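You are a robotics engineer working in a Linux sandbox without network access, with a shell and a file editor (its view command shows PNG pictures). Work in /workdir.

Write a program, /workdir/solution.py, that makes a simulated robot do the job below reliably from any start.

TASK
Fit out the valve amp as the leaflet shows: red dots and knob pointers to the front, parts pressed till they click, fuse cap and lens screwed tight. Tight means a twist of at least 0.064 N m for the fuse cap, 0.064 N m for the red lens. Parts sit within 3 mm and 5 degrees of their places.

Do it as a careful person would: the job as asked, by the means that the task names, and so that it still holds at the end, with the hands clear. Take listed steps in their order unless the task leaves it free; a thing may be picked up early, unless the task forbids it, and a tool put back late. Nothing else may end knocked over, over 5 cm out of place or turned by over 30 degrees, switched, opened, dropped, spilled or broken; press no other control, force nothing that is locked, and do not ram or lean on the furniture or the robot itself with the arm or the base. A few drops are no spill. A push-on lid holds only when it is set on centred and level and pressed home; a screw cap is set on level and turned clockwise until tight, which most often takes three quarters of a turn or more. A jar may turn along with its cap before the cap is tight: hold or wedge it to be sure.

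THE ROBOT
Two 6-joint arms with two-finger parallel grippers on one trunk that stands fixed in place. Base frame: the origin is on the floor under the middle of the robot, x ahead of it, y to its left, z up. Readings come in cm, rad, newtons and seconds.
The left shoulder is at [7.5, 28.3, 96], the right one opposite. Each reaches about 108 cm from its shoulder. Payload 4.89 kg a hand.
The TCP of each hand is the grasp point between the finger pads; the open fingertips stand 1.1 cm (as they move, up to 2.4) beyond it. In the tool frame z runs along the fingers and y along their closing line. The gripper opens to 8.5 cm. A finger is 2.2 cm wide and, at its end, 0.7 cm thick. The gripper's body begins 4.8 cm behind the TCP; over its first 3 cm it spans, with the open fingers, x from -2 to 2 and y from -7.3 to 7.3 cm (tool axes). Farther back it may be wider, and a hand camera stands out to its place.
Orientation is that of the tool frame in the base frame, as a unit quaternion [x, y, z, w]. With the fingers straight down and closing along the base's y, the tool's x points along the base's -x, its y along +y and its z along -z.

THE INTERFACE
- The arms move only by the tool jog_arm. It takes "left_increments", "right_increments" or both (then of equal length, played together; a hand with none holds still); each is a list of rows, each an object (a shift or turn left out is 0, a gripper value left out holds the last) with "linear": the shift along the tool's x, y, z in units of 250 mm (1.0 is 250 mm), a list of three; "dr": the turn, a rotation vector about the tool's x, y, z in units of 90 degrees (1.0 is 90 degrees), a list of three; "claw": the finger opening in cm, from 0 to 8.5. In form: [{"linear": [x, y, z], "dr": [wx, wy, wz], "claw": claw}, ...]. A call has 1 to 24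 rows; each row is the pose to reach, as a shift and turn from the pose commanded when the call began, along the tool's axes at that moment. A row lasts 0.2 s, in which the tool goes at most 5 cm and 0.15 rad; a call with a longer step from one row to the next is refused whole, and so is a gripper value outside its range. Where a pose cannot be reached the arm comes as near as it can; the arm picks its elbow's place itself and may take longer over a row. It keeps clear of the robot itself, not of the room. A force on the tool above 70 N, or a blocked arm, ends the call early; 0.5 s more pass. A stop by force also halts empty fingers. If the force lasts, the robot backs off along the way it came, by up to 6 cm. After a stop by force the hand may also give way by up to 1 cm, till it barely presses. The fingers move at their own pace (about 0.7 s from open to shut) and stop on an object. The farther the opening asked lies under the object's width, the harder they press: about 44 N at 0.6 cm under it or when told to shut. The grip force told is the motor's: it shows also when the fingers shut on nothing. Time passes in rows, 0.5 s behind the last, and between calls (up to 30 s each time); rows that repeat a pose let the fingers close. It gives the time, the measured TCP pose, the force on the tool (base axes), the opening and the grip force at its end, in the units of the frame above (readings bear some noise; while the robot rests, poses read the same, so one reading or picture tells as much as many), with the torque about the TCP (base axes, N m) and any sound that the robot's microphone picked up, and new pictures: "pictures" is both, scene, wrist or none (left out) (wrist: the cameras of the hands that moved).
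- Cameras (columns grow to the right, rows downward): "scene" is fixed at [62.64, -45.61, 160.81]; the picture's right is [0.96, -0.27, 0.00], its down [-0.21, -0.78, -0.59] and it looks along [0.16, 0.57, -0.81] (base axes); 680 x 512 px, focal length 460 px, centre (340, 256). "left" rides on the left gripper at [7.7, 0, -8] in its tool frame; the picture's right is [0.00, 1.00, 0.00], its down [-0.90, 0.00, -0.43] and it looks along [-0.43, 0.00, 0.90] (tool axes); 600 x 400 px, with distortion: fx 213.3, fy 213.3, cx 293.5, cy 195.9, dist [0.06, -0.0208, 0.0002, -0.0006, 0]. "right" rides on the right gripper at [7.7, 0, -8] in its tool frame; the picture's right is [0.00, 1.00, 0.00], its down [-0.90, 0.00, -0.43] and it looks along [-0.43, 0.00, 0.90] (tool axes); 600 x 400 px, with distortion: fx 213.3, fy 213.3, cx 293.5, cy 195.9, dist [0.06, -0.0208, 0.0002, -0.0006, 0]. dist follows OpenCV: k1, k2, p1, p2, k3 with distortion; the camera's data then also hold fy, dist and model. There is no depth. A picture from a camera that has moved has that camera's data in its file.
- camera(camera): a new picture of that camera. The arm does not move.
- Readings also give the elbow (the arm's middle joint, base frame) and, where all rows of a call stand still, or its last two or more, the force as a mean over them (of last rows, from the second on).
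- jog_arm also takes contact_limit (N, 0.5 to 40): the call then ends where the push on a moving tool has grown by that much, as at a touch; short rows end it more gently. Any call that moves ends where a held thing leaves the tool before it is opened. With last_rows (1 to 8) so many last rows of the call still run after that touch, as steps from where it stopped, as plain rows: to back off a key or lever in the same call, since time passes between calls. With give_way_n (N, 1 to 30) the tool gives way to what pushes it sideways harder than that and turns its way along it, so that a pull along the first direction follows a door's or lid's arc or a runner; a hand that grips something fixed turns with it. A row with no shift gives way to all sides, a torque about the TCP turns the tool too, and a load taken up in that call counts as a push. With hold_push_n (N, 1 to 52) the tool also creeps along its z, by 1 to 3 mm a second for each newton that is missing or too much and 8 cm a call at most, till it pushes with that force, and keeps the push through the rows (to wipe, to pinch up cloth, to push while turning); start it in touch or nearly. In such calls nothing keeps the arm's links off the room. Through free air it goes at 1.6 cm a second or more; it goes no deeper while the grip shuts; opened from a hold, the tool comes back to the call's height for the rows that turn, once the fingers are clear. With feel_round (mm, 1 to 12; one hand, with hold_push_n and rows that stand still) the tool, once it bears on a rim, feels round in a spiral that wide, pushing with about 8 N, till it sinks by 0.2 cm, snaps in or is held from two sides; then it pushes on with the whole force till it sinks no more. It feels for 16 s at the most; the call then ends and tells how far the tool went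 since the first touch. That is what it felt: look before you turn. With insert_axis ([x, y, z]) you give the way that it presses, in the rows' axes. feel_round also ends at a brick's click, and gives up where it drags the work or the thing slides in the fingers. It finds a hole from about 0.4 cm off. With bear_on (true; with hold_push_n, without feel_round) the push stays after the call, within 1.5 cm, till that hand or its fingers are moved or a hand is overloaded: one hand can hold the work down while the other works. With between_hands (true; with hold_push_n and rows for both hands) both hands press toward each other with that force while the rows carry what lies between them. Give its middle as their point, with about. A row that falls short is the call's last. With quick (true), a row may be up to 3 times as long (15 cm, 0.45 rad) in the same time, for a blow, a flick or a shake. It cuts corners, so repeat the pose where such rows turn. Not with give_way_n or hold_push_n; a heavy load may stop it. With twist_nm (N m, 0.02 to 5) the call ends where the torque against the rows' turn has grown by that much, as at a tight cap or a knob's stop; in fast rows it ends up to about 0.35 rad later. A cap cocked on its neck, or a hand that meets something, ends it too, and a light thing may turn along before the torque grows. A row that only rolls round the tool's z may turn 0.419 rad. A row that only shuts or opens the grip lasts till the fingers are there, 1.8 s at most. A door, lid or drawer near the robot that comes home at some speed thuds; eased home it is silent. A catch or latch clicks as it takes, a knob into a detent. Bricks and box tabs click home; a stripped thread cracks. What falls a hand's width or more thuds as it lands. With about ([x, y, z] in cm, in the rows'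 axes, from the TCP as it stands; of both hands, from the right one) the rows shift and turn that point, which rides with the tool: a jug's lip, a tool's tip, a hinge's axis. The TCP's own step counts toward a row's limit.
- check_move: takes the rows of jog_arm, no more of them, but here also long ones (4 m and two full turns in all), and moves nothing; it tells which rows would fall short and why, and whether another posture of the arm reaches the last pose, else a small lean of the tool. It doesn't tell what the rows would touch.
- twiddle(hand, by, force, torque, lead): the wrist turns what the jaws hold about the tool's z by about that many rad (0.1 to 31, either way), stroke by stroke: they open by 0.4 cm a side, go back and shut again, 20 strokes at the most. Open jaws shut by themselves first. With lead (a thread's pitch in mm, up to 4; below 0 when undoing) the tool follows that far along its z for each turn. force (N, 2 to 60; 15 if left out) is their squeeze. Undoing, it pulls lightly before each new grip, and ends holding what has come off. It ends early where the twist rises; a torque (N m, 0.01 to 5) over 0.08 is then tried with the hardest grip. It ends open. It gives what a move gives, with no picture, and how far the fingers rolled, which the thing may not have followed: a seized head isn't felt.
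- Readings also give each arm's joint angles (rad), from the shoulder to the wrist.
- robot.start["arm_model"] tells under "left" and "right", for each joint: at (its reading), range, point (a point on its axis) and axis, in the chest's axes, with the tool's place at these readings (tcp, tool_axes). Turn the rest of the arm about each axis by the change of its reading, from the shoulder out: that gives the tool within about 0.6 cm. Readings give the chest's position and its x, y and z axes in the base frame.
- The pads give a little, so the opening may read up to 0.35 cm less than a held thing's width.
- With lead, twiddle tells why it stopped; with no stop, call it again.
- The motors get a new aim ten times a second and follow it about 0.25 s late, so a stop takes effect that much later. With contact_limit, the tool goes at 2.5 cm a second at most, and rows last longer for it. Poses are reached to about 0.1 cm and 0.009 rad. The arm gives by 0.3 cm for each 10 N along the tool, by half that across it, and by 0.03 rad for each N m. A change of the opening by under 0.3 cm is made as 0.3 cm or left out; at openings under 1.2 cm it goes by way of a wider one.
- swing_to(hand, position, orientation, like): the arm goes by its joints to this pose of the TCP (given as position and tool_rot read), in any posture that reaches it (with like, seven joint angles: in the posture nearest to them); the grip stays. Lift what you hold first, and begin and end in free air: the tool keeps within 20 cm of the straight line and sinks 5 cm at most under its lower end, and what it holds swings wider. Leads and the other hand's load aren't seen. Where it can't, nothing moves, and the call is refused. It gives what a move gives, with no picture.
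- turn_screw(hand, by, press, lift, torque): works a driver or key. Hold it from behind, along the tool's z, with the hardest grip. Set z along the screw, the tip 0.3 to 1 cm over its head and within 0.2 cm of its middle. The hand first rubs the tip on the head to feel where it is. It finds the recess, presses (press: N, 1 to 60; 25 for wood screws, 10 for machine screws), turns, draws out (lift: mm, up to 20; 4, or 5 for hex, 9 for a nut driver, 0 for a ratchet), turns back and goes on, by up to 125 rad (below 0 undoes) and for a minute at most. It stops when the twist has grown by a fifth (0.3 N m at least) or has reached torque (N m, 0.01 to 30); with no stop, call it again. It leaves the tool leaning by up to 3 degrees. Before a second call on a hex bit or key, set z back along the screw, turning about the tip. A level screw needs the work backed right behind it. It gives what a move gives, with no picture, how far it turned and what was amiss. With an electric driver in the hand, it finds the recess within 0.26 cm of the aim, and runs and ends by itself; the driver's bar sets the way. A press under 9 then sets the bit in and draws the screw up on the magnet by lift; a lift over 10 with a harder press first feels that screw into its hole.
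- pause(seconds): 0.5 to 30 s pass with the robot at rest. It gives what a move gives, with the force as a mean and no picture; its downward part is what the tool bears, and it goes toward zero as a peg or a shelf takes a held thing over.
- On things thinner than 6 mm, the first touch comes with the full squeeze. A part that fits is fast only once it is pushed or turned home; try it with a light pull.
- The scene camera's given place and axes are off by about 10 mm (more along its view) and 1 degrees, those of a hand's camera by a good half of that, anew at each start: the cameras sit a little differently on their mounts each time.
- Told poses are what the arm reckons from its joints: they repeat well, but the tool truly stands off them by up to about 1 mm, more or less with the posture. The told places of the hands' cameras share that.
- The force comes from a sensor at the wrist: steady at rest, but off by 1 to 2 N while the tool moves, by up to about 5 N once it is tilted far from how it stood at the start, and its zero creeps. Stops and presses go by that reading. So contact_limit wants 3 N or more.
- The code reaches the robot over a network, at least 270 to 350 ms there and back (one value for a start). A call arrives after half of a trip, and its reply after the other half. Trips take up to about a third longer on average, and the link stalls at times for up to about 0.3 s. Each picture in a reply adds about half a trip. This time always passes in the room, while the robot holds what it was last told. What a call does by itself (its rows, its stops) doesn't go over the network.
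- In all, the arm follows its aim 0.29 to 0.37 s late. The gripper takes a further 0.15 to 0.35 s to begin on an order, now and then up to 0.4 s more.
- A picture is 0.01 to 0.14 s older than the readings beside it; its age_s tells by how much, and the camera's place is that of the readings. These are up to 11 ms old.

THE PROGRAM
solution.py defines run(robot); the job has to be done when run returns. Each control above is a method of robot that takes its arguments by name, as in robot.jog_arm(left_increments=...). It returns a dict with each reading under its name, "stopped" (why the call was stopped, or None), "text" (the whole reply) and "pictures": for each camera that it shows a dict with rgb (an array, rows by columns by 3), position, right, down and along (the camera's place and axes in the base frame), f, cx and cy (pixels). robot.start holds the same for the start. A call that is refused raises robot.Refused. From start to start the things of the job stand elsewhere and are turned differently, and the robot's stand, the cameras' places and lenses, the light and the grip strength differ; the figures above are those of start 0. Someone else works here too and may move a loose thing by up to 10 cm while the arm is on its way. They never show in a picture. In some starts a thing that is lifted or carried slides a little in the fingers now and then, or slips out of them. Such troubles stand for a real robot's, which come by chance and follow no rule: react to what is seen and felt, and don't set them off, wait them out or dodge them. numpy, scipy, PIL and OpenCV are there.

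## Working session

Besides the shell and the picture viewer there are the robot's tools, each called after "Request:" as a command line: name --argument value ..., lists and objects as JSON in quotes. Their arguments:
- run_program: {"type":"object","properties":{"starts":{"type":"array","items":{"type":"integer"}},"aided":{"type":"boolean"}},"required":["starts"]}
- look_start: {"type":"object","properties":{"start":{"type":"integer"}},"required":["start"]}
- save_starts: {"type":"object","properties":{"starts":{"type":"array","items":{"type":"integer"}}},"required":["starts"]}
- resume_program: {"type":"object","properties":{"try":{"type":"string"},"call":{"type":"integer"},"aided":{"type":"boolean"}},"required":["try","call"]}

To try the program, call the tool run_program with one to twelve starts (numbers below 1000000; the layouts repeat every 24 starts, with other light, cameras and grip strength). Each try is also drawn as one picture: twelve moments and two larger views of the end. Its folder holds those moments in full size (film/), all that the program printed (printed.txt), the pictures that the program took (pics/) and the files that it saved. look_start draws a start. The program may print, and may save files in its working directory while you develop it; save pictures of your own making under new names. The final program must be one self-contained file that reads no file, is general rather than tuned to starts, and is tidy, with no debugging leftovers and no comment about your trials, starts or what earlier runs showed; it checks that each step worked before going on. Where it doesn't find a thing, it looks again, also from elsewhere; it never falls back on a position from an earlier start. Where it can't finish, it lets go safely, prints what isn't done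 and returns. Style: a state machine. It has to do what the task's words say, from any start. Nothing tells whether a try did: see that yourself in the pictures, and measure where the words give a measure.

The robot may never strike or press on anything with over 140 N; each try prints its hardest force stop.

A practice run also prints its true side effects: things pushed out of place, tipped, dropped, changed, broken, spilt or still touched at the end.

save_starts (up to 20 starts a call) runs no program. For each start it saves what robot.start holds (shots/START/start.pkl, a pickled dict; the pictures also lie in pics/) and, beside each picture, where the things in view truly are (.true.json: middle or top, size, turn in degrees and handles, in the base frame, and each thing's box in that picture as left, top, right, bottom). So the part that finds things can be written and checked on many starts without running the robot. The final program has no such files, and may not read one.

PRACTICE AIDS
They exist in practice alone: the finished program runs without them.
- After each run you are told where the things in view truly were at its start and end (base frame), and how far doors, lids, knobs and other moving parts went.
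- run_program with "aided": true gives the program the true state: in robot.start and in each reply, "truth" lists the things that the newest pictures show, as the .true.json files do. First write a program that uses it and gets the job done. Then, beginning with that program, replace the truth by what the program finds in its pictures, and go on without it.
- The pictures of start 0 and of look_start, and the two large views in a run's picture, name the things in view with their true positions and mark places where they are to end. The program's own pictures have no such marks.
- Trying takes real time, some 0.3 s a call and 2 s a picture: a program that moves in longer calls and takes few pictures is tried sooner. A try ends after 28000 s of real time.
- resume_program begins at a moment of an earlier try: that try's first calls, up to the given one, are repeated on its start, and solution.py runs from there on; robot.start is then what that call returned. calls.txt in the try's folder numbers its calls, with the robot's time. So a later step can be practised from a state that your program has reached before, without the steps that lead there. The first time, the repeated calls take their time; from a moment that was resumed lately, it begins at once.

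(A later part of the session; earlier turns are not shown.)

```bash
cd /workdir && cat src/a_geometry.py src/b_models.py
```

```text
"""Fits out the valve amp in the leaflet's order.

The program finds the amp, calibrates the hand cameras on its red dots and then, part by part,
finds the part by fitting its shape to pictures, plans a grasp, sets the part down and takes it
anew where that is needed, and presses or screws it home. `Fitter` at the end is the state machine.

Lengths are in cm, and poses are 4x4 matrices (or stacks of them). The amp's frame has its origin
in the middle of the top plate, x towards the back and y to the left. A part's frame has its
origin in the middle of its foot, z towards its top and x towards its red dot or pointer.
"""
from contextlib import suppress
from dataclasses import dataclass, field, replace
from functools import cached_property, lru_cache
from itertools import product

import cv2
import numpy as np
from scipy.ndimage import gaussian_filter, grey_dilation
from scipy.optimize import least_squares
from scipy.spatial.transform import Rotation

RANDOM = np.random.default_rng(0)
UP = np.array([0.0, 0.0, 1.0])


# ---------------------------------------------------------------- geometry

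def pose_of(rotation, position):
    rotation, position = np.asarray(rotation, float), np.asarray(position, float)
    pose = np.zeros(np.broadcast_shapes(rotation.shape[:-2], position.shape[:-1]) + (4, 4))
    pose[..., :3, :3], pose[..., :3, 3], pose[..., 3, 3] = rotation, position, 1
    return pose


def vectors(*parts):
    return np.stack(np.broadcast_arrays(*parts), -1).astype(float)


def shift(x=0.0, y=0.0, z=0.0):
    return pose_of(np.eye(3), vectors(x, y, z))


def spin(rotation_vectors):
    flat = Rotation.from_rotvec(np.reshape(rotation_vectors, (-1, 3))).as_matrix()
    return pose_of(flat.reshape(np.shape(rotation_vectors) + (3,)), np.zeros(3))


def turn(axis, degrees):
    i, j = {"x": (1, 2), "y": (2, 0), "z": (0, 1)}[axis]
    pose = np.tile(np.eye(4), np.shape(degrees) + (1, 1))
    pose[..., i, i] = pose[..., j, j] = np.cos(np.radians(degrees))
    pose[..., j, i] = np.sin(np.radians(degrees))
    pose[..., i, j] = -pose[..., j, i]
    return pose


def inverse(pose):
    rotation = np.swapaxes(pose[..., :3, :3], -1, -2)
    return pose_of(rotation, -(rotation @ pose[..., :3, 3:])[..., 0])


def place(pose, points):
    """Points (M, 3) given in each pose's frame, in the outer frame: (..., M, 3)."""
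    return np.asarray(points, float) @ np.swapaxes(pose[..., :3, :3], -1, -2) + pose[..., None, :3, 3]


def origin(pose):
    return pose[..., :3, 3]


def axis_of(pose, name):
    return pose[..., :3, "xyz".index(name)]


def length(v):
    return np.sqrt(dot(v, v))


def unit(v):
    return v / np.maximum(length(v), 1e-9)[..., None]


def dot(a, b):
    return np.einsum("...i,...i->...", a, b)


def angle(a, b):
    return np.degrees(np.arccos(np.clip(dot(unit(a), unit(b)), -1, 1)))


def heading(v):
    return np.degrees(np.arctan2(v[..., 1], v[..., 0]))


def wrap(degrees):
    return (degrees + 180) % 360 - 180


def aimed(position, z, x):
    """The pose whose z axis is `z` and whose x axis lies as near to `x` as it can."""
    z, x = np.broadcast_arrays(unit(np.asarray(z, float)), np.asarray(x, float))
    y = unit(np.cross(z, x))
    return pose_of(np.stack([np.cross(y, z), y, z], -1), position)


def grid(*ranges):
    """All combinations of the ranges' values, as one flat array for each range."""
    return [a.ravel() for a in np.meshgrid(*[np.asarray(r, float) for r in ranges], indexing="ij")]


@dataclass
class Solid:
    """A box, or a cylinder along its z if `round`."""
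    pose: np.ndarray
    half: np.ndarray
    round: bool = False

    def moved(self, pose):
        return Solid(pose @ self.pose, self.half, self.round)

    def distance(self, points):
        local = np.abs((points - origin(self.pose).astype(points.dtype)) @ self.pose[:3, :3].astype(points.dtype))
        x, y, z = (local[..., i] - float(self.half[i]) for i in range(3))
        side = np.hypot(local[..., 0], local[..., 1]) - float(self.half[0]) if self.round else _corner(x, y)
        return _corner(side, z)

    def depth(self, eye, rays):
        """How far each ray goes from the eye till it meets the solid."""
        start = ((eye - origin(self.pose)) @ self.pose[:3, :3]).astype(np.float32)
        x, y, z = (self.pose[:3, :3].T.astype(np.float32) @ rays.T) + np.float32(1e-9)
        spans = [((-h - s) / r, (h - s) / r) for h, s, r in zip(self.half.astype(np.float32), start, (x, y, z))]
        if self.round:
            a, b = x * x + y * y, x * start[0] + y * start[1]
            root = np.sqrt(np.maximum(b * b - a * (start[0] ** 2 + start[1] ** 2 - float(self.half[0]) ** 2), 0))
            spans[:2] = [((-b - root) / a, (-b + root) / a)]
        near = np.max([np.minimum(*s) for s in spans], 0)
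        far = np.min([np.maximum(*s) for s in spans], 0)
        return np.where((near < far) & (near > 0), near, np.float32(np.inf))


def _corner(a, b):
    return np.hypot(np.maximum(a, 0), np.maximum(b, 0)) + np.minimum(np.maximum(a, b), 0)


def box(x, y, z):
    low, high = np.sort(np.array([x, y, z], float)).T
    return Solid(shift(*(low + high) / 2), (high - low) / 2)


def cylinder(x, y, radius, z):
    return Solid(shift(x, y, (z[0] + z[1]) / 2), np.array([radius, radius, (z[1] - z[0]) / 2]), True)


def place_balls(pose, balls):
    """Balls (M, 4) are centres with radii."""
    centres = place(pose, balls[:, :3])
    return np.concatenate([centres, np.broadcast_to(balls[:, 3:], centres.shape[:-1] + (1,))], -1)


def clearance(balls, solids, cap=3.0):
    """For each set of balls (..., M, 4), its least distance from the solids, up to `cap`."""
    sets = balls.reshape((-1,) + balls.shape[-2:]).astype(np.float32)
    least = np.full(len(sets), cap, np.float32)
    if len(sets):
        middle = sets[..., :3].mean(0)
        spread = (length(sets[..., :3] - middle) + sets[..., 3]).max(0)
        for solid in solids:
            near = sets[:, solid.distance(middle) - spread < cap]
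            if near.size:
                least = np.minimum(least, (solid.distance(near[..., :3]) - near[..., 3]).min(1))
    return least.reshape(balls.shape[:-2])


def gap_between(balls, others):
    """For each set of balls (..., M, 4), its least distance from the matching set of others."""
    a, b = balls[..., :3], others[..., :3]
    squares = dot(a, a)[..., :, None] + dot(b, b)[..., None, :] - 2 * a @ np.swapaxes(b, -1, -2)
    return (np.sqrt(np.maximum(squares, 0)) - balls[..., :, None, 3] - others[..., None, :, 3]).min((-1, -2))


# ---------------------------------------------------------------- the robot's shape

SIDE = {"left": 1, "right": -1}
OTHER = {"left": "right", "right": "left"}
UPPER_ARM, FOREARM, WRIST_ACROSS, WRIST_AHEAD, TOOL_LENGTH = 42.5, 39.2, 13.4, 10.0, 24.2
REACH = UPPER_ARM + FOREARM
CAMERA_IN_TOOL = np.array([7.7, 0.0, -8.0])
POINTING_DOWN = np.diag([1.0, -1.0, -1.0, 1.0])
WIDE_OPEN = 8.5


def shoulder(hand):
    return np.array([6.0, 42.0 * SIDE[hand], 96.0])


def posture_for(hand, tool):
    """The arm's posture at tool poses, and how far (in cm or the like) it is from its limits.

    A posture is: the heading of the arm's plane, the wrist's distance and height in that plane,
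    and the wrist's pitch, swing and roll."""
    side, along, across = SIDE[hand], axis_of(tool, "z"), axis_of(tool, "x")
    wrist = origin(tool) - TOOL_LENGTH * along - shoulder(hand)
    radius = np.maximum(length(wrist[..., :2]), WRIST_ACROSS + 1)
    plane = np.arctan2(wrist[..., 1], wrist[..., 0]) + side * np.arcsin(WRIST_ACROSS / radius)
    out, normal = vectors(np.cos(plane), np.sin(plane), 0), vectors(-np.sin(plane), np.cos(plane), 0)
    link = unit(np.cross(along, normal))
    pitch = np.arctan2(-link[..., 2], dot(link, out))
    swing = np.arccos(np.clip(-side * dot(along, normal), -1, 1))
    roll = np.arctan2(dot(np.cross(link, across), along), -dot(link, across))
    wrist = wrist - WRIST_AHEAD * link
    posture = vectors(plane, dot(wrist, out), wrist[..., 2], pitch, swing, roll)
    slack = np.min([REACH - length(posture[..., 1:3]), posture[..., 1] - 22, 30 * (3.02 - np.abs(roll)),
                    30 * (np.sin(swing) - 0.35), 30 * (1.2 - pitch), 30 * (pitch + 1.7)], 0)
    return posture, slack


def arm_at(hand, posture):
    """The tool's poses at these postures, and balls that cover the arm's links."""
    side = SIDE[hand]
    plane, far, high, pitch, swing, roll = (posture[..., i, None] for i in range(6))
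    out = np.cos(plane) * [1, 0, 0] + np.sin(plane) * [0, 1, 0]
    normal = np.cross(UP, out)
    link = np.cos(pitch) * out - np.sin(pitch) * UP
    along = -side * np.cos(swing) * normal + np.sin(swing) * np.cross(normal, link)
    first = shoulder(hand) + far * out + high * UP
    second = first - side * WRIST_ACROSS * normal
    third = second + WRIST_AHEAD * link
    tool = aimed(third + TOOL_LENGTH * along, along, -np.cos(roll) * link + np.sin(roll) * np.cross(along, link))
    span = np.hypot(far, high)
    rise = np.arctan2(high, far) + np.arccos(np.clip(
        (span ** 2 + UPPER_ARM ** 2 - FOREARM ** 2) / (2 * span * UPPER_ARM), -1, 1))
    elbow = shoulder(hand) + UPPER_ARM * (np.cos(rise) * out + np.sin(rise) * UP)
    balls = [(elbow + t * (first - elbow), 5.5) for t in np.linspace(0, 1, 7)]
    balls += [(shoulder(hand) + t * (elbow - shoulder(hand)) - side * 13.8 * normal, 7) for t in (0.4, 0.6, 0.8, 1)]
    balls += [((first + second) / 2, 4.5), (second, 5.8), (third, 5.8)]
    return tool, np.stack([np.concatenate([c, np.full_like(plane, r)], -1) for c, r in balls], -2)


def fingertip(gap):
    """How far the fingertips stand beyond the TCP at this opening."""
    return 2.4 + 5.7 * (np.sqrt(1 - ((gap / 2 - 0.586) / 5.7) ** 2) - 0.9947)


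@lru_cache(None)
def gripper_balls(gap):
    """Balls that cover the gripper and its camera, in the tool's frame."""
    y, z = gap / 2, fingertip(gap)
    finger = [(x, y + 0.35, z - 0.35, 0.35) for x in (-0.75, 0, 0.75)]
    finger += [(x, y + out, z - back, 0.1) for x in (-1, 1) for out, back in ((0.1, 0.1), (0.6, 0.1), (1.25, 0.9))]
    finger += [(x, y + 0.68, z - back, 0.68) for x in (-0.5, 0.5) for back in (1.2, 2.1, 3, 3.9)]
    finger += [(x, y + out, z - 5.1, 0.75) for x in (-0.65, 0.65) for out in (0.95, 1.8, 2.6)]
    for t in (0.3, 0.6, 0.9):
        finger += [(x, (1 - t) * (y + 0.95) + t * 1.3, (1 - t) * (z - 5.1) - t * 8.3, 0.8) for x in (-1.2, 1.2)]
        finger += [(0, (1 - t) * (y + 2.6) + t * 6, (1 - t) * (z - 5.1) - t * (8.5 - 0.26 * gap), 1.1)]
    body = [(0, y, -6.8, 2) for y in (-1, 1)] + [(0, y, -9, 2.7) for y in (-2, 2)]
    body += [(0, 0, -z, 4.1) for z in (12.8, 16, 19.5)] + [(-3.8, y, -10.3, 2.1) for y in (-0.7, 0.7)]
    body += [(8.2, 0, -9.3, 2), (5.5, 0, -11, 1.2)]
    return np.array(finger + [(x, -y, z, r) for x, y, z, r in finger] + body)


def gripper_solids(gap):
    """What a hand's camera sees of its own gripper, in the tool's frame."""
    y, z = gap / 2, fingertip(gap)
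    solids = [box((-2.1, 2.1), (-3, 3), (-10, -4.7))]
    for s in (-1, 1):
        solids += [box((-1.2, 1.2), (s * (y - 0.05), s * (y + 1.45)), (z - 4.4, z + 0.1)),
                   box((-1.5, 1.5), (s * y, s * (y + 3.4)), (z - 5.7, z - 4.2)),
                   box((-2.05, 2.05), (s * 0.6 * y, s * 7.3), (-8.5, z - 4.6))]
    return solids


# ---------------------------------------------------------------- the amp and its tray

PLATE_HEIGHT = 79.7
TABLE, TRAY, FOAM = -5.7, -5.2, -4.0
RED_DOTS = np.array([(-4.18, y, 0.03) for y in (12.2, 6.6, 1.0, -5.8, -12.2)] + [(3.62, y, 0.03) for y in (11.6, 5.8, 0)])
PLATE, FRONT_STRIP = box((-10, 10), (-16, 16), (TRAY, 0)), box((-10, -4.8), (-16, 16), (TRAY, 0))
TRANSFORMER = box((2.9, 9.5), (-14.6, -6.9), (0, 6.4))
BIG_FOAM, SMALL_FOAM = box((-2.7, 9.5), (19.5, 37.5), (TRAY, FOAM)), box((-10.3, -5.7), (20.5, 36.5), (TRAY, -4.3))
FUSE_BLOCK = box((-9.75, -7.25), (-22.25, -19.75), (TRAY, -3.9))
AMP_SOLIDS = [
    PLATE, TRANSFORMER, BIG_FOAM, SMALL_FOAM, FUSE_BLOCK,
    *[cylinder(5.8, y, 1.5, (0, 1.0)) for y in (11.6, 5.8, 0)],
    *[cylinder(-2, y, 1.5, (0, 1.0)) for y in (-5.8, -12.2)],
    *[cylinder(-2, y, 1.25, (0, 1.55)) for y in (12.2, 6.6, 1.0)],
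    *[cylinder(-7.6, y, 0.3, (0, 1.4)) for y in (12.5, 7.5, 2.5, -2.5)],
    cylinder(-7.6, -7.6, 0.5, (0, 0.9)), cylinder(-7.6, -13, 0.95, (0, 1.2)), cylinder(-7.6, -13, 0.58, (0, 1.85)),
]
TRAY_SOLIDS = [
    box((-30, 60), (-80, 80), (TABLE - 6, TABLE)), box((-12.6, 12.6), (-39.5, 39.5), (TABLE, TRAY)),
    *[box((12.2 * s, 12.7 * s), (-39.5, 39.5), (TABLE, -4.4)) for s in (-1, 1)],
    *[box((-12.6, 12.6), (39.1 * s, 39.6 * s), (TABLE, -4.4)) for s in (-1, 1)],
    *[box((8.4 * s, 10.8 * s), (14.4 * t, 16.8 * t), (TRAY, -4.0)) for s in (-1, 1) for t in (-1, 1)],
]
WALL = box((-200, 200), (59, 99), (-100, 100))
CLUTTER_ZONE = box((-25, 25), (-50, 56), (TABLE, 5.5))
LEAFLET_ZONE = box((0, 10), (-26, 28), (0, 31)).moved(shift(13, 0, TABLE) @ turn("y", 30))


# ---------------------------------------------------------------- the parts

class Look:
    """Samples of how a round part looks, in a frame on its axis whose x points at the camera.

    A sample is a point, a vector and two normals; it shows if either normal faces the camera. For
    an edge the vector is its stretch of that edge, for a patch of colour its normal times its area.
    A dome's samples are offsets from its middle, in a frame that is tipped up towards the camera."""

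    def __init__(self):
        self.rows, self.glossy = [], False

    def add(self, points, vector, normal, other, paint, dome=np.nan):
        for row in zip(*np.broadcast_arrays(points, vector, normal, other)):
            self.rows.append((np.array(row), paint, dome, self.glossy))
        return self

    def wall(self, z, radius, paint=None, sides=True):
        """A cylinder's or cone's wall from z[0] to z[1]."""
        count = int(np.clip(round((z[1] - z[0]) / 0.7), 1, 6))
        share = (np.arange(count) + 0.5) / count
        low, high = np.broadcast_to(radius, 2)
        heights, radii, step = z[0] + share * (z[1] - z[0]), low + share * (high - low), (z[1] - z[0]) / count
        for side in (-1, 1) if sides else ():
            self.add(vectors(0, side * radii, heights), [0, side * (high - low) / count, step], UP, -UP, "edge")
        for out in outward([-42, 0, 42]) if paint else ():
            self.add(radii[:, None] * out + heights[:, None] * UP, 0.8 * out * step * low, out, out, paint)
        return self

    def stops(self, z, *radii):
        """Where the wall's edges would run on past its ends, if they belonged to something longer."""
        step = min(0.25 * (z[1] - z[0]), 1.0)
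        heights, across = grid(np.r_[z[0] - step * np.array([0.9, 1.9]), z[1] + step * np.array([0.9, 1.9])],
                               np.outer(radii, (-1, 1)).ravel())
        return self.add(vectors(0, across, heights), step * UP, UP, -UP, "no edge")

    def ring(self, z, radius, face=0, front=True, weight=1):
        """A circular edge; its far half shows only across an end face, whose normal is `face` along z."""
        count = 12 if radius > 1 else 8
        out = outward((np.arange(count) + 0.5) * 360 / count)
        out = out if face else out[out[:, 0] > 0]
        return self.add(radius * out + z * UP, np.cross(UP, out) * weight * radius * 6.28 / count,
                        out if front else face * UP, face * UP if face else out, "edge")

    def end(self, z, radius, face, paint, area=None):
        """A patch of colour on an end face, sampled at this radius."""
        return self.add(radius * outward([45, 135, 225, 315]) + z * UP, face * UP * (area or 2 * radius ** 2),
                        face * UP, face * UP, paint)

    def dome(self, z, radius, paint):
        x, y, _ = outward(np.arange(-75, 76, 30)).T
        self.add(radius * vectors(0, y, x), 0.52 * radius * vectors(0, x, -y), [1, 0, 0], [1, 0, 0], "edge", z)
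        inside = 0.45 * radius * vectors(0, [-1, 0, 1], [0.3, 1, 0.3])
        return self.add(inside, [0.5 * radius ** 2, 0, 0], [1, 0, 0], [1, 0, 0], paint, z)

    def block(self, half, middle):
        """The twelve edges of a box."""
        axes = np.eye(3)
        for i, first, second in product(range(3), (-1, 1), (-1, 1)):
            one, two = first * axes[(i + 1) % 3], second * axes[(i + 2) % 3]
            count = int(np.clip(half[i], 0, 6))
            for share in (np.arange(count) + 0.5) / max(count, 1) * 2 - 1:
                self.add([middle + half * (one + two + share * axes[i])], 2 * half * axes[i] / count, one, two, "edge")
        return self

    def patch(self, points, normal, area, paint):
        return self.add(points, area * np.asarray(normal), normal, normal, paint)

    def gloss(self, z, radius):
        """The streak of light along a bare metal wall, which shows only where the part lies."""
        self.glossy = True
        return self.patch(vectors(radius, 0, np.linspace(*z, 5)), [1, 0, 0], GLOSS, "shine")

    def smooth(self, z, radius):
        """A wall that has no edges across it."""
        degrees, heights = grid((-35, 0, 35), np.linspace(*z, 7))
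        out = outward(degrees)
        return self.add(radius * out + heights[:, None] * UP, SMOOTH * np.cross(UP, out), out, out, "no edge")

    @cached_property
    def table(self):
        samples, paints, domes, glossy = zip(*self.rows)
        return np.array(samples, np.float32), np.array(paints), np.array(domes, np.float32), np.array(glossy)


def outward(degrees):
    return vectors(np.cos(np.radians(degrees)), np.sin(np.radians(degrees)), 0)


@dataclass(eq=False)
class Kind:
    """A kind of part. It may be gripped between the heights in `body`. `mark` holds radii and heights
    on its dot or pointer, `bore` the height and radius of a dark hole that tells its ends apart. It has
    found the way into its seat once it is less than `lead_in` over it."""
    name: str
    height: float
    radius: float
    body: tuple
    look: Look
    seats: list
    mark: list = None
    holes: list = ()
    bore: tuple = None
    half_length: float = None
    lead_in: float = 0.55

    @property
    def width(self):
        return 2 * self.radius

    @cached_property
    def solid(self):
        if self.half_length:
            return box((-self.half_length, self.half_length), (-self.radius, self.radius), (0, self.height))
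        return cylinder(0, 0, self.radius, (0, self.height))

    @cached_property
    def balls(self):
        if self.half_length:
            x, y, z = grid(np.linspace(-8.3, 8.3, 9), (-2.4, 2.4), np.linspace(0.2, 9.8, 4))
            return np.r_[vectors(x, y, z, 0.2), vectors([-9.1, 9.1], 0, 0.55, 0.55)]
        small = min(0.45, self.radius)
        rims = [(*(self.radius - small) * out[:2], z, small) for out in outward(np.arange(0, 360, 60))
                for z in (self.body[0] + small, self.height - small)]
        core = min(self.radius, self.height / 2)
        return np.array(rims + [(0, 0, small, small)]
                        + [(0, 0, z, core) for z in np.linspace(core, self.height - core, int(self.height / 1.5) + 1)])

    def samples(self, poses, eye, stride=1):
        """Points, vectors, visibility and paints of its look at these poses, seen from `eye`."""
        table, paints, domes, glossy = (column[::stride] for column in self.look.table)
        frames = poses if self.half_length else aimed(origin(poses), axis_of(poses, "z"), eye - origin(poses))
        frames = frames.astype(np.float32)
        seen_from = place(inverse(frames), eye[None]).astype(np.float32)
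        local = np.repeat(table[None], len(poses), 0)
        round_ = ~np.isnan(domes)
        if round_.any():
            middle = np.float32(domes[round_][0] * UP)
            tip = turn("y", angle(seen_from[:, 0] - middle, UP) - 90)[:, None, :3, :3]
            local[:, round_] = local[:, round_] @ np.swapaxes(tip, -1, -2)
            local[:, round_, 0] += middle
        way = seen_from - local[:, :, 0]
        facing = (dot(way, local[:, :, 2]) > 0) | (dot(way, local[:, :, 3]) > 0)
        facing &= ~glossy | (np.abs(frames[:, 2, 2:3]) < 0.7)
        axes = np.swapaxes(frames[:, :3, :3], -1, -2)
        return local[:, :, 0] @ axes + origin(frames)[:, None], local[:, :, 1] @ axes, facing, paints


def dot_at(radius, height):
    return [(radius, height + off) for off in (-0.12, 0, 0.12)]


def octal_valve(base, glass):
    look = Look().wall((1.05, 2.8), 1.58, base).ring(1.05, 1.58, -1).ring(2.8, 1.58)
    look.wall((3.9, 6.9), 0.9, "glass").ring(7.1, 1.0, 1)
    for (z0, r0), (z1, r1) in zip(glass, glass[1:]):
        look.wall((z0, z1), (r0, r1))
    return look.dome(*glass[-1], "glass")


def cage_look():
    look = Look().block(np.array([8.45, 2.55, 5]), 5 * UP)
    for s in (-1, 1):
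        for normal in ([1, 0, 0], [-1, 0, 0]):
            look.patch(vectors(8.4 * s, *grid((-2.1, 2.1), (0.5, 3.5, 6.5, 9.5))), normal, 2, "black")
        look.patch(vectors(np.linspace(-8, 8, 6), 2.55 * s, [[0.35], [9.65]]).reshape(-1, 3), [0, s, 0], 2, "black")
    return look


def leaflet_look():
    x, z = grid(np.linspace(-20.4, 20.4, 7), np.linspace(0.5, 29, 5))
    margin = (np.abs(x) > 20) | (z < 1)
    look = Look().block(np.array([21, 0.05, 14.85]), 14.85 * UP)
    return look.patch(vectors(x, 0, z)[margin], [0, 1, 0], 5, "paper")


LEAFLET = Kind("leaflet", 29.7, 0.3, None, leaflet_look(), [], half_length=21)
CAGE = Kind("cage", 10.0, 2.6, (7.2, 10), cage_look(), [(5.8, 5.8, 0)], half_length=8.5)
POWER_VALVE = Kind("power valve", 9.0, 1.45, (1.05, 7.9), octal_valve("base", [(2.9, 1.45), (7.55, 1.45)]),
                   [(5.8, 11.6, 0.1), (5.8, 5.8, 0.1)], dot_at(1.58, 1.85), [(7, 35, -5.0), (7, 28.5, -5.0)])
RECTIFIER = Kind("rectifier", 9.0, 1.78, (1.05, 7.9),
                 octal_valve("brown", [(2.9, 1.4), (5.2, 1.8), (7.0, 1.3), (7.75, 1.25)]),
                 [(5.8, 0, 0.1)], dot_at(1.58, 1.85), [(7, 22, -5.0)])
CAPACITOR = Kind("capacitor", 7.0, 1.6, (0.95, 7.0),
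                 Look().wall((0.95, 2.7), 1.6, "black").wall((2.7, 7.0), 1.6, "can").ring(0.95, 1.6, -1)
                 .ring(2.7, 1.6).ring(7.0, 1.6, 1).end(7.0, 0.9, 1, "metal").end(0.95, 1.25, -1, "black", 1)
                 .stops((0.95, 7.0), 1.6),
                 [(-2, -5.8, 0.1), (-2, -12.2, 0.1)], dot_at(1.6, 1.85), [(0, 25, -5.0), (0, 32, -5.0)],
                 lead_in=0.8)
SMALL_VALVE = Kind("small valve", 5.5, 1.05, (0.75, 4.3),
                   Look().wall((0.05, 0.7), 0.55).wall((0.8, 4.25), 1.05).wall((4.25, 4.9), (1.05, 0.55))
                   .wall((4.95, 5.5), 0.1).wall((1.6, 3.7), 0.63, "glass").ring(0.75, 1.05, -1).ring(4.25, 1.05)
                   .end(4.9, 0.4, 1, "glass").stops((0.5, 4.5), 1.05),
                   [(-2, y, 0.15) for y in (12.2, 6.6, 1.0)], dot_at(1.05, 2.85),
                   [(-8, y, -4.9) for y in (22.5, 28.5, 34.5)])
GLOSS, SMOOTH, SHARP = 3, 0.6, 3
SHIELD = Kind("shield", 5.8, 1.45, (0, 5.8),
              Look().wall((0, 5.8), 1.45, "metal").ring(0, 1.45, -1).ring(5.8, 1.42, 1).ring(5.8, 0.58, 1, front=False)
              .end(5.8, 1.0, 1, "metal", 1.2).end(5.8, 0.25, 1, "dark", 5).end(0, 0.8, -1, "dark", 5)
              .stops((0, 5.8), 0.6, 1.45).smooth((0.7, 5.1), 1.45).gloss((1.3, 4.5), 1.45),
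              [(-2, y, 0.2) for y in (12.2, 6.6, 1.0)], bore=(5.8, 0.58))
KNOB = Kind("knob", 1.7, 1.0, (0.3, 1.7),
            Look().wall((0.25, 1.7), (0.98, 0.9), "cream").ring(0.1, 1.18, -1).ring(1.7, 0.9, 1)
            .end(1.7, 0.55, 1, "cream").end(0, 0.8, -1, "cream", 0.8),
            [(-7.6, y, 0.25) for y in (12.5, 7.5, 2.5, -2.5)],
            [(0.45, 1.7), (0.7, 1.7), (0.94, 1.35), (0.96, 1.0), (0.98, 0.65)])
FUSE = Kind("fuse", 3.2, 0.3, (0, 3.2),
            Look().wall((0, 0.65), 0.3, "metal").wall((0.65, 2.55), 0.3).wall((2.55, 3.2), 0.3, "metal")
            .ring(0, 0.3, -1).ring(0.65, 0.3).ring(2.55, 0.3).ring(3.2, 0.3, 1).end(3.2, 0.1, 1, "metal", 0.07)
            .stops((0, 3.2), 0.3),
            [(-7.6, -13, 0)], holes=[(-8.5, -21, TRAY)])
FUSE_CAP = Kind("fuse cap", 2.3, 0.94, (0, 2.3),
                Look().wall((0, 2.3), 0.93, "black").ring(0, 0.93, -1).ring(2.3, 0.93, 1)
                .ring(0, 0.6, -1, front=False).end(2.3, 0.55, 1, "black").end(0, 0.55, -1, "black")
                .stops((0, 2.3), 0.93),
                [(-7.6, -13, 1.35)], bore=(0, 0.6), lead_in=0.4)
LENS = Kind("lens", 1.55, 0.9, (0, 1.0),
            Look().wall((0, 0.9), 0.88, "metal").ring(0, 0.88, -1).ring(0.9, 0.88, 1).ring(0.95, 0.7)
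            .dome(0.87, 0.68, "red").end(1.3, 0.25, 1, "red", 0.4),
            [(-7.6, -7.6, 0.3)], lead_in=0.47)

ORDER = (POWER_VALVE, RECTIFIER, CAGE, CAPACITOR, SMALL_VALVE, SHIELD, KNOB, FUSE, FUSE_CAP, LENS)
PLAINEST_FIRST = (CAGE, RECTIFIER, POWER_VALVE, CAPACITOR, KNOB, FUSE_CAP, LENS, SHIELD, SMALL_VALVE, FUSE)
SCREWED = (FUSE_CAP, LENS)

# The means and spreads of each paint's lightness, redness and yellowness (see View.tones).
EDGES, OVERRUN = ("edge", "no edge"), 1.5
METAL = ((0.0, 0.02, 0.04), (0.4, 0.045, 0.055))
BLUE = ((-0.55, -0.47, -0.54), (0.35, 0.2, 0.13))
PAINTS = {
    "metal": [METAL], "blue": [BLUE], "can": [METAL, BLUE, ((-0.4, 0.15, 0.2), (0.35, 0.1, 0.14))],
    "shine": [((0.45, 0.02, 0.04), (0.2, 0.04, 0.05))],
    "dark": [((-1.0, 0.02, 0.03), (0.4, 0.06, 0.07))],
    "black": [((-1.3, 0.02, 0.01), (0.45, 0.06, 0.06))],
    "base": [((-1.35, 0.5, -0.08), (0.3, 0.18, 0.06))],
    "brown": [((-1.1, 0.72, 0.12), (0.3, 0.1, 0.07))],
    "glass": [((-0.45, 0.08, 0.06), (0.35, 0.09, 0.06))],
    "cream": [((0.05, 0.05, 0.16), (0.45, 0.025, 0.035)), ((0.55, 0.02, 0.07), (0.15, 0.03, 0.05))],
    "red": [((-0.6, 1.05, 0.07), (0.35, 0.3, 0.09))],
    "paper": [((0.35, 0.04, 0.06), (0.35, 0.05, 0.06))],
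}
```

```bash
cd /workdir && cat src/c_vision.py
```

```text
# ---------------------------------------------------------------- pictures

@dataclass
class Camera:
    """A camera's error of place (a shift and a rotation vector in its axes) and how it sees the tray."""
    error: np.ndarray = field(default_factory=lambda: np.zeros(6))
    grey: np.ndarray = field(default_factory=lambda: np.full(3, 120.0))

    def corrected(self, told):
        return told @ shift(*self.error[:3]) @ spin(self.error[3:])


@lru_cache(None)
def pixel_rays(lens, width, height):
    """Unit rays, in the camera's axes, through every second pixel."""
    f, cx, cy, *distortion = lens
    pixels = np.stack(np.meshgrid(np.arange(0, width, 2.0), np.arange(0, height, 2.0)), -1)
    return lens_rays(lens, pixels.reshape(-1, 2)).astype(np.float32)


def lens_rays(lens, pixels):
    f, cx, cy, *distortion = lens
    matrix = np.array([[f, 0, cx], [0, f, cy], [0, 0, 1]])
    flat = cv2.undistortPoints(np.reshape(pixels, (-1, 1, 2)), matrix, np.array(distortion))[:, 0]
    return unit(np.c_[flat, np.ones(len(flat))])


class View:
    """One picture with the place it was taken from; `screens` are the robot's solids in it."""

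    def __init__(self, picture, camera, screens, tool=None):
        self.rgb, self.camera, self.screens, self.tool = picture["rgb"], camera, screens, tool
        self.told = aimed(picture["position"], picture["along"], picture["right"])
        self.lens = (picture["f"], picture["cx"], picture["cy"], *picture.get("dist", np.zeros(5)))
        self.size, self.maps = np.array(self.rgb.shape[1::-1]), {}
        self.relocate()

    def relocate(self):
        self.pose = self.camera.corrected(self.told)
        self.eye = origin(self.pose)

    def project(self, points):
        """Pixels of points; those behind the camera or far out of the picture get -99."""
        f, cx, cy, k1, k2, p1, p2, _ = (float(value) for value in self.lens)
        local = (points - self.eye.astype(points.dtype)) @ self.pose[:3, :3].astype(points.dtype)
        depth = np.maximum(local[..., 2], 1e-3)
        x, y = local[..., 0] / depth, local[..., 1] / depth
        r2 = x * x + y * y
        scale = 1 + k1 * r2 + k2 * r2 * r2 + 2 * p1 * y + 2 * p2 * x
        pixels = np.stack([cx + f * (x * scale + p2 * r2), cy + f * (y * scale + p1 * r2)], -1)
        pixels[r2 > 3] = -99
        return pixels

    def on_level(self, pixels, height):
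        rays = lens_rays(self.lens, pixels) @ self.pose[:3, :3].T
        return self.eye + rays * ((height - self.eye[2]) / np.minimum(rays[:, 2:], -1e-3))

    def depth_of(self, solids):
        """The distance to the nearest of these solids and the robot's, for every second pixel."""
        rays = pixel_rays(self.lens, *self.size) @ self.pose[:3, :3].T.astype(np.float32)
        depth = np.full(len(rays), 999, np.float32)
        for solid in [*solids, *self.screens]:
            way = origin(solid.pose) - self.eye
            cone = np.sqrt(max(dot(way, way) - dot(solid.half, solid.half), 0))
            hit = np.flatnonzero(rays @ way.astype(np.float32) > (cone or -np.inf))
            depth[hit] = np.minimum(depth[hit], solid.depth(self.eye, rays[hit]))
        return depth.reshape(-1, (self.size[0] + 1) // 2)

    @cached_property
    def dots(self):
        """Pixels of small, bright red spots on a light ground."""
        red, green, blue = cv2.split(cv2.GaussianBlur(self.rgb.astype(np.float32), (0, 0), 0.6))
        ground = cv2.morphologyEx(green, cv2.MORPH_CLOSE, cv2.getStructuringElement(cv2.MORPH_ELLIPSE, (17, 17)))
        redness = np.clip((red - green) / (ground + 10) - 0.1, 0, None)
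        light = (green > 0.75 * ground) & (red < 1.25 * green) & (ground > 70)
        spots = (redness > 0.08) & (green < 0.85 * ground) & (red > 0.65 * ground)
        count, labels, stats, _ = cv2.connectedComponentsWithStats(spots.astype(np.uint8))
        found = []
        for i in range(1, count):
            x, y, width, height, area = stats[i]
            if area < 3 or max(width, height) > 18 or min(x, y, *(self.size - [x + width, y + height])) < 4:
                continue
            window = np.s_[y - 3:y + height + 3, x - 3:x + width + 3]
            away = cv2.distanceTransform((labels[window] != i).astype(np.uint8), cv2.DIST_L2, 3)
            if light[window][(away > 1.5) & (away < 3)].mean() > 0.6:
                moments = cv2.moments(redness[window] * (away < 1.5))
                found.append((x - 3 + moments["m10"] / moments["m00"], y - 3 + moments["m01"] / moments["m00"]))
        return np.reshape(found, (-1, 2))

    @cached_property
    def edges(self):
        """Edge strength from 0 to 1, as a vector at twice the angle of the gradient."""
        image = np.log(cv2.GaussianBlur(self.rgb.astype(np.float32), (0, 0), 0.8) + 20)
        grey = image.mean(2, keepdims=True)
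        image = grey + 1.5 * (image - grey)
        x, y = cv2.Sobel(image, -1, 1, 0, scale=1 / 8), cv2.Sobel(image, -1, 0, 1, scale=1 / 8)
        doubled = np.dstack([(x * x - y * y).mean(2), 2 * (x * y).mean(2)])
        strength = np.sqrt(length(doubled)) + 1e-6
        peak = cv2.GaussianBlur(cv2.dilate(strength, np.ones((3, 3))), (0, 0), 0.7)
        noise = 0.008 + 1.5 * np.median(strength)
        broad = np.sqrt(np.mean([cv2.GaussianBlur(slope, (0, 0), 2.5) ** 2 for slope in (x, y)], (0, 3)) * 2)
        sharp = np.clip(SHARP * (0.95 - broad / peak), 0, 1)
        return doubled * (sharp * (strength / peak) ** 2 / (strength ** 2 + noise ** 2))[..., None]

    @cached_property
    def busy(self):
        """How strong the strongest edge near each pixel is."""
        return cv2.dilate(cv2.GaussianBlur(length(self.edges), (0, 0), 1), np.ones((25, 25))) * 1.5

    @cached_property
    def tones(self):
        """Lightness, redness and yellowness, as logarithms relative to the tray's grey."""
        red, green, blue = cv2.split(np.log((cv2.GaussianBlur(self.rgb.astype(np.float32), (0, 0), 0.8) + 6)
                                            / (self.camera.grey + 6)))
        return np.dstack([(red + green + blue) / 3, red - green, green - blue]).astype(np.float32)

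    @cached_property
    def texture(self):
        """Fine detail, with its contrast evened out."""
        tones = self.tones * np.float32([1, 1.5, 1.5])
        detail = cv2.GaussianBlur(tones, (0, 0), 0.5) - cv2.GaussianBlur(tones, (0, 0), 2)
        contrast = np.sqrt(cv2.GaussianBlur(dot(detail, detail), (0, 0), 2) + 0.05 ** 2)
        return np.dstack([detail / contrast[..., None], 2 * self.edges])

    @cached_property
    def commonness(self):
        """The density of each pixel's tone among those of the picture."""
        steps = np.float32([0.15, 0.03, 0.03])
        cells = tuple(np.clip(self.tones / steps + 32, 0, 63).astype(int).transpose(2, 0, 1))
        counted = np.ravel_multi_index(cells, (64,) * 3)[::2, ::2][self.depth_of([]) > 100]
        counts = np.bincount(counted, minlength=64 ** 3).reshape((64,) * 3)
        return gaussian_filter(counts / counts.sum() / steps.prod(), 0.8)[cells].astype(np.float32)

    def likeness(self, paint):
        """How much more each pixel looks like the paint than like the picture at large, from -1 to 1."""
        offs = [((self.tones - np.float32(mean)) / np.float32(spread), np.prod(spread)) for mean, spread in PAINTS[paint]]
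        density = np.mean([np.exp(-dot(off, off) / 2) / np.float32(15.75 * room) for off, room in offs], 0)
        return np.tanh(0.4 * np.log((density + 0.05) / (self.commonness + 0.5)))

    def map(self, paint, blur):
        if (paint, blur) not in self.maps:
            if blur:
                gain = np.hypot(1, blur / 1.1) if paint == "edge" else 1
                image = gain * cv2.GaussianBlur(self.map(paint, 0), (0, 0), blur)
            else:
                image = self.edges if paint == "edge" else self.likeness(paint)
            self.maps[paint, blur] = image.astype(np.float32)
        return self.maps[paint, blur]


def sample(image, pixels, mode=cv2.INTER_LINEAR):
    """The image's values at pixels (..., 2); 0 outside."""
    flat = pixels.reshape(-1, 2).astype(np.float32)
    padded = np.pad(flat, ((0, -len(flat) % 1024 or 1024), (0, 0))).reshape(-1, 1024, 2)
    values = cv2.remap(image, padded, None, mode)
    return values.reshape((-1,) + image.shape[2:])[:len(flat)].reshape(pixels.shape[:-1] + image.shape[2:])


# ---------------------------------------------------------------- finding the amp

def guess_amp(views, not_at=()):
    """The amp's rough pose from its red and cream top and the pink foam beside it."""
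    points = vectors(*np.meshgrid(np.arange(-13.0, 14), np.arange(-24.0, 41), indexing="ij"), 0)
    template = np.full(points.shape, (125, 120, 115), np.float32)
    for solid, colour in ((PLATE, (205, 195, 160)), (FRONT_STRIP, (115, 35, 40)), (TRANSFORMER, (45, 45, 45)),
                          (BIG_FOAM, (190, 105, 120)), (SMALL_FOAM, (170, 105, 115))):
        template[solid.distance(points + origin(solid.pose) * UP) <= 0] = colour
    floor = vectors(*np.meshgrid(np.arange(-60.0, 201), np.arange(-130.0, 131), indexing="ij"), PLATE_HEIGHT)

    def traits(rgb):
        red, green, blue = cv2.split(np.log(cv2.GaussianBlur(rgb, (0, 0), 0.8) + 15))
        return np.dstack([0.7 * green, 2 * (red - green), 2 * (blue - green)])

    maps = []
    for view in views:
        pixels = view.project(floor)
        seen = sample(view.depth_of([]), pixels / 2, cv2.INTER_NEAREST) > 100
        flat = traits(sample(cv2.GaussianBlur(view.rgb, (0, 0), 1).astype(np.float32), pixels))
        flat[~seen] = flat[seen].mean(0)
        maps.append(flat + RANDOM.normal(0, 0.05, flat.shape).astype(np.float32))
    guesses = []
    for yaw in range(-90, 91, 3):
        rotation = cv2.getRotationMatrix2D((130, 130), -yaw, 1)
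        scores = [cv2.matchTemplate(cv2.warpAffine(m, rotation, (261, 261), borderMode=cv2.BORDER_REPLICATE),
                                    traits(template), cv2.TM_CCOEFF_NORMED) for m in maps]
        total = (np.clip(scores, 0, 1) ** 4).sum(0)
        row, column = np.unravel_index(total.argmax(), total.shape)
        amp = shift(70, 0, PLATE_HEIGHT) @ turn("z", yaw) @ shift(row - 117, column - 106)
        if all(length(origin(amp) - origin(wrong)) > 6 for wrong in not_at):
            guesses.append((total.max(), amp))
    return max(guesses, key=lambda guess: guess[0], default=(0, None))[1]


def match_dots(view, amp, solids, reach):
    """The plate's dots that the view shows, and their pixels, if the amp is within `reach` of `amp`."""
    dots = place(amp, RED_DOTS)
    rims = dots[:, None] + 0.3 * vectors([1, -1, 0, 0], [0, 0, 1, -1], 0)
    depth = sample(view.depth_of(solids), view.project(rims) / 2, cv2.INTER_NEAREST)
    dots = np.flatnonzero((depth > length(rims - view.eye) - 0.6).all(1) | (reach > 2))
    best = (0, RED_DOTS[:0], view.dots[:0])
    if len(view.dots) and len(dots):
        seen = place(inverse(amp), view.on_level(view.dots, amp[2, 3]))
        for yaw, scale in product(np.linspace(-2.5, 2.5, 11) * reach, 1 + np.linspace(-0.04, 0.04, 7) * reach):
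            model = scale * place(turn("z", yaw), RED_DOTS[dots])
            offsets = seen[None] - model[:, None]
            for offset in offsets[length(offsets) < reach]:
                misses = length(offsets - offset)
                hit = misses.min(1) < 0.45
                merit = hit.sum() - 0.1 * length(offset) - misses.min(1)[hit].mean()
                if merit > best[0]:
                    best = merit, RED_DOTS[dots][hit], view.dots[misses.argmin(1)[hit]]
    return best[1:]


def adjust(amp, sightings, cameras=()):
    """Fit the amp's pose, and these cameras' errors, to (view, dots, pixels) sightings."""
    def apply(values):
        for i, camera in enumerate(cameras):
            camera.error = values[4 + 6 * i:10 + 6 * i]
        return amp @ shift(*values[:3]) @ turn("z", values[3])

    def misfit(values):
        moved = apply(values)
        for view, _, _ in sightings:
            view.relocate()
        pixels = [(view.project(place(moved, dots)) - seen).ravel() / 0.3 for view, dots, seen in sightings]
        priors = [values[:2] / 3, [values[2] / (0.1 if cameras else 0.005), values[3] / (5 if cameras else 0.4)]]
        priors += [camera.error / ([0.4, 0.4, 1.0] + [0.012] * 3) for camera in cameras]
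        return np.concatenate(pixels + priors)

    values = np.concatenate([np.zeros(4)] + [camera.error for camera in cameras])
    for loss in ("linear", "soft_l1", "cauchy"):
        values = least_squares(misfit, values, loss=loss, f_scale=2, x_scale="jac").x
    misfit(values)
    return apply(values)


def tray_grey(views, amp, solids):
    """The tray's colour in these views of one camera."""
    floor = place(amp, vectors(*grid(np.arange(-11, 12), np.arange(-32, 39)), TRAY + 0.05))
    colours = np.concatenate([sample(view.rgb, view.project(floor))[Evidence(view, solids).shows(floor)]
                              for view in views])
    return np.median(colours, 0) if len(colours) > 50 else Camera().grey


# ---------------------------------------------------------------- fitting shapes to pictures

class Evidence:
    """A view's edges and colours, for judging where a part may be among the known solids."""

    def __init__(self, view, solids):
        self.view, self.depth = view, view.depth_of(solids)

    def shows(self, points, pixels=None):
        pixels = self.view.project(points) if pixels is None else pixels
        return sample(self.depth, pixels / 2, cv2.INTER_NEAREST) > length(points - self.view.eye) - 0.3

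    def weigh(self, kind, poses, blur, stride):
        """For each pose: the edge evidence and its weight, the colour evidence and its weight."""
        view = self.view
        points, stretch, facing, paints = kind.samples(poses, view.eye, stride)
        pixels = view.project(points)
        seen = facing & self.shows(points, pixels)
        sums = np.zeros((4, len(poses)), np.float32)
        for paint in set(paints):
            these = paints == paint
            found = sample(view.map("edge" if paint in EDGES else paint, blur), pixels[:, these])
            if paint in EDGES:
                x, y = np.moveaxis(view.project(points[:, these] + 0.1 * stretch[:, these]) - pixels[:, these], -1, 0)
                square = x * x + y * y + 1e-9
                found = np.clip((found[..., 0] * (y * y - x * x) - found[..., 1] * 2 * x * y) / square, -0.5, 1)
                weight, row = np.minimum(10 * np.sqrt(square), 30) * seen[:, these], 0
            else:
                way = view.eye.astype(np.float32) - points[:, these]
                area = np.maximum(dot(way, stretch[:, these]), 0) * view.lens[0] / dot(way, way)
                weight, row = area * seen[:, these], 2
            if paint == "no edge":
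                sums[0] -= OVERRUN * (np.maximum(found - 0.1, 0) * weight).sum(1)
            else:
                sums[row:row + 2] += (found * weight).sum(1), weight.sum(1)
        return sums


def judge(kind, poses, evidence, blur=0, stride=1):
    """How well the pictures bear out each pose, from about 0 for nothing there to 1."""
    sums = np.zeros((4, len(poses)))
    middles = place(poses, [kind.height / 2 * UP])[:, 0]
    for one in evidence:
        pixels = one.view.project(middles)
        margin = one.view.lens[0] * kind.height / 2 / length(middles - one.view.eye)[:, None]
        inside = np.flatnonzero(((pixels > -margin) & (pixels < one.view.size + margin) & (pixels != -99)).all(1))
        for first in range(0, len(inside), 4000):
            these = inside[first:first + 4000]
            sums[:, these] += stride * one.weigh(kind, poses[these], blur, stride)
    outline = 2 * kind.height + 4 * kind.radius
    return 0.7 * sums[0] / (sums[1] + 4 * outline) + 0.3 * sums[2] / (sums[3] + 4 * kind.height * kind.radius)


def climb(merit, starts, spread, rounds=5, tries=40):
    """Improve each row of `starts` by a shrinking random search; gives the rows and their merits."""
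    best = centre = np.array(starts, float)
    rows = np.arange(len(best))
    for _ in range(rounds):
        trials = centre[:, None] + RANDOM.normal(size=(len(best), tries, best.shape[1])) * spread
        trials[:, 0], trials[:, 1] = best, centre
        merits = merit(trials.reshape(-1, best.shape[1])).reshape(-1, tries)
        order = np.argsort(-merits)
        best, centre = trials[rows, order[:, 0]], trials[rows[:, None], order[:, :max(tries // 8, 2)]].mean(1)
        spread = 0.62 * np.asarray(spread)
    return best, merits.max(1)


def find_mark(kind, pose, evidence):
    """The angle from the pose's x axis to the part's dot or pointer, and how clearly that shows."""
    degrees = np.arange(-180, 180)
    total, weights = np.zeros(len(degrees)), np.full(len(degrees), 0.15 * len(kind.mark))
    for (radius, height), one in product(kind.mark, evidence):
        view, ring = one.view, place(pose, radius * outward(degrees) + height * UP)
        normals = axis_of(pose, "z") if height == kind.height else outward(degrees) @ pose[:3, :3].T
        red, green, _ = (sample(view.rgb.astype(np.float32), view.project(ring)) / view.camera.grey).T
        signal = -0.5 * np.log(green + 0.05) if kind is KNOB else red - 1.6 * green
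        signal = gaussian_filter(signal, np.degrees(0.05 / radius), mode="wrap")
        beside = int(np.degrees((0.25 if kind is KNOB else 0.55) / radius))
        way = view.eye - ring
        weight = np.clip(dot(unit(way), normals) - 0.15, 0, 0.5) * 2 * one.shows(ring) * 15 / length(way)
        total += weight * (signal - np.maximum(np.roll(signal, beside), np.roll(signal, -beside)))
        weights += weight
    profile = total / weights
    peak = np.clip(profile - 0.4 * profile.max(), 0, None) * (np.abs(wrap(degrees - degrees[profile.argmax()])) < 30)
    return heading(peak @ outward(degrees)), profile.max()


def surface_points(view, solid, reach):
    """What the view shows of the solid, and of the robot within `reach` of it: pixels and their points."""
    depth = cv2.erode(view.depth_of([solid]), np.ones((3, 3)))
    pixels = np.argwhere(cv2.resize(depth, None, fx=2, fy=2, interpolation=cv2.INTER_NEAREST) < 40)[:, ::-1].astype(float)
    points = view.eye + lens_rays(view.lens, pixels) @ view.pose[:3, :3].T * sample(depth, pixels / 2, cv2.INTER_NEAREST)[:, None]
    near = solid.distance(points) < reach
    return pixels[near], points[near]


def centre_line(view, part):
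    """The shift from the tool's middle to where the picture has the line between the held part's two sides."""
    pixels, points = surface_points(view, part.solid, 1.5)
    side = axis_of(view.tool, "y")
    across = dot(points - origin(view.tool), side)
    upright = np.maximum(view.edges[..., 0], 0)
    from_mark = place(inverse(part.pose), points)[:, 2] - part.kind.mark[2][1]
    strength = sample(upright, pixels) * (np.abs(across) > 0.65 * part.kind.radius) * np.exp(-(from_mark / 1.5) ** 2)
    offsets = np.arange(-0.2, 0.2, 0.01)
    mirrored = points + 2 * (offsets[:, None] - across)[..., None] * side
    profile = sample(upright, view.project(mirrored)) @ strength
    peak = np.clip(profile - (0.7 * profile.max() + 0.3 * profile.min()), 0, None) ** 2
    return side * (peak @ offsets) / peak.sum()


def find_slip(kind, held, before, now):
    """The pose in the tool's frame of a part that was gripped at `held`, from the hand's views then and now.

    It is looked for lower down and farther out of the fingers; None means that it has stayed in place."""
    pixels, points = surface_points(before, kind.solid.moved(before.tool @ held), 0.2)
    own = np.flatnonzero(np.min([solid.distance(points) for solid in before.screens], 0) > 0.15)[::2]
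    pattern, points = sample(before.texture, pixels[own]), place(inverse(before.tool), points[own])
    evidence, trust = Evidence(now, []), 0.2 if kind is SHIELD else 0.8

    def slips(rows):
        return shift(*rows[:, :3].T) @ shift(z=1.2) @ turn("y", rows[:, 3]) @ shift(z=-1.2)

    def merit(rows):
        moved = place(now.tool @ slips(rows), points)
        found = sample(now.texture, now.project(moved)) * evidence.shows(moved)[..., None]
        alike = (pattern * found).sum((1, 2)) / np.sqrt((pattern ** 2).sum() * (found ** 2).sum((1, 2)) + 1e-6)
        doubt = np.log1p((rows[:, 3] / 4) ** 2 + (rows[:, 1] / 0.1) ** 2)
        return trust * alike + judge(kind, now.tool @ slips(rows) @ held, [evidence]) - 0.02 * doubt

    ways = [0] + [np.arctan2(-view.tool[2, 0], -view.tool[2, 2]) for view in (before, now)]
    far, way, tilt = grid(np.arange(0.4, 2.5, 0.1), np.linspace(min(ways), max(ways), 9), range(-12, 13, 6))
    rows = np.unique(vectors(far * np.sin(way), 0, far * np.cos(way), tilt).round(1), axis=0)
    rows, merits = climb(merit, np.r_[np.zeros((1, 4)), rows[np.argsort(-merit(rows))[:5]]], [0.05, 0.03, 0.06, 1], 4)
    best = rows[merits.argmax()] * [1, 0, 1, 1]
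    if length(best[:3]) > 0.3 and merits.max() > merits[0] + 0.07:
        return slips(best[None])[0] @ held


def bore_shows(kind, pose, evidence):
    """Above 0 if the pictures show the bore where this pose has it, below 0 if they show none there."""
    height, radius = kind.bore
    rings = place(pose, np.concatenate([r * outward(np.arange(0, 360, 45)) for r in (radius / 2, (radius + kind.radius) / 2)])
                  + height * UP)
    total, weights = 0.0, 0.1
    for one in evidence:
        way = one.view.eye - rings.mean(0)
        weight = max(dot(unit(way), axis_of(pose, "z")) * (1 if height else -1) - 0.3, 0) * 20 / length(way)
        weight *= one.shows(rings).all()
        inner, outer = np.median(sample(one.view.tones, one.view.project(rings))[:, 0].reshape(2, -1), 1)
        total, weights = total + weight * (outer - inner - 0.2), weights + weight
    return total / weights
```

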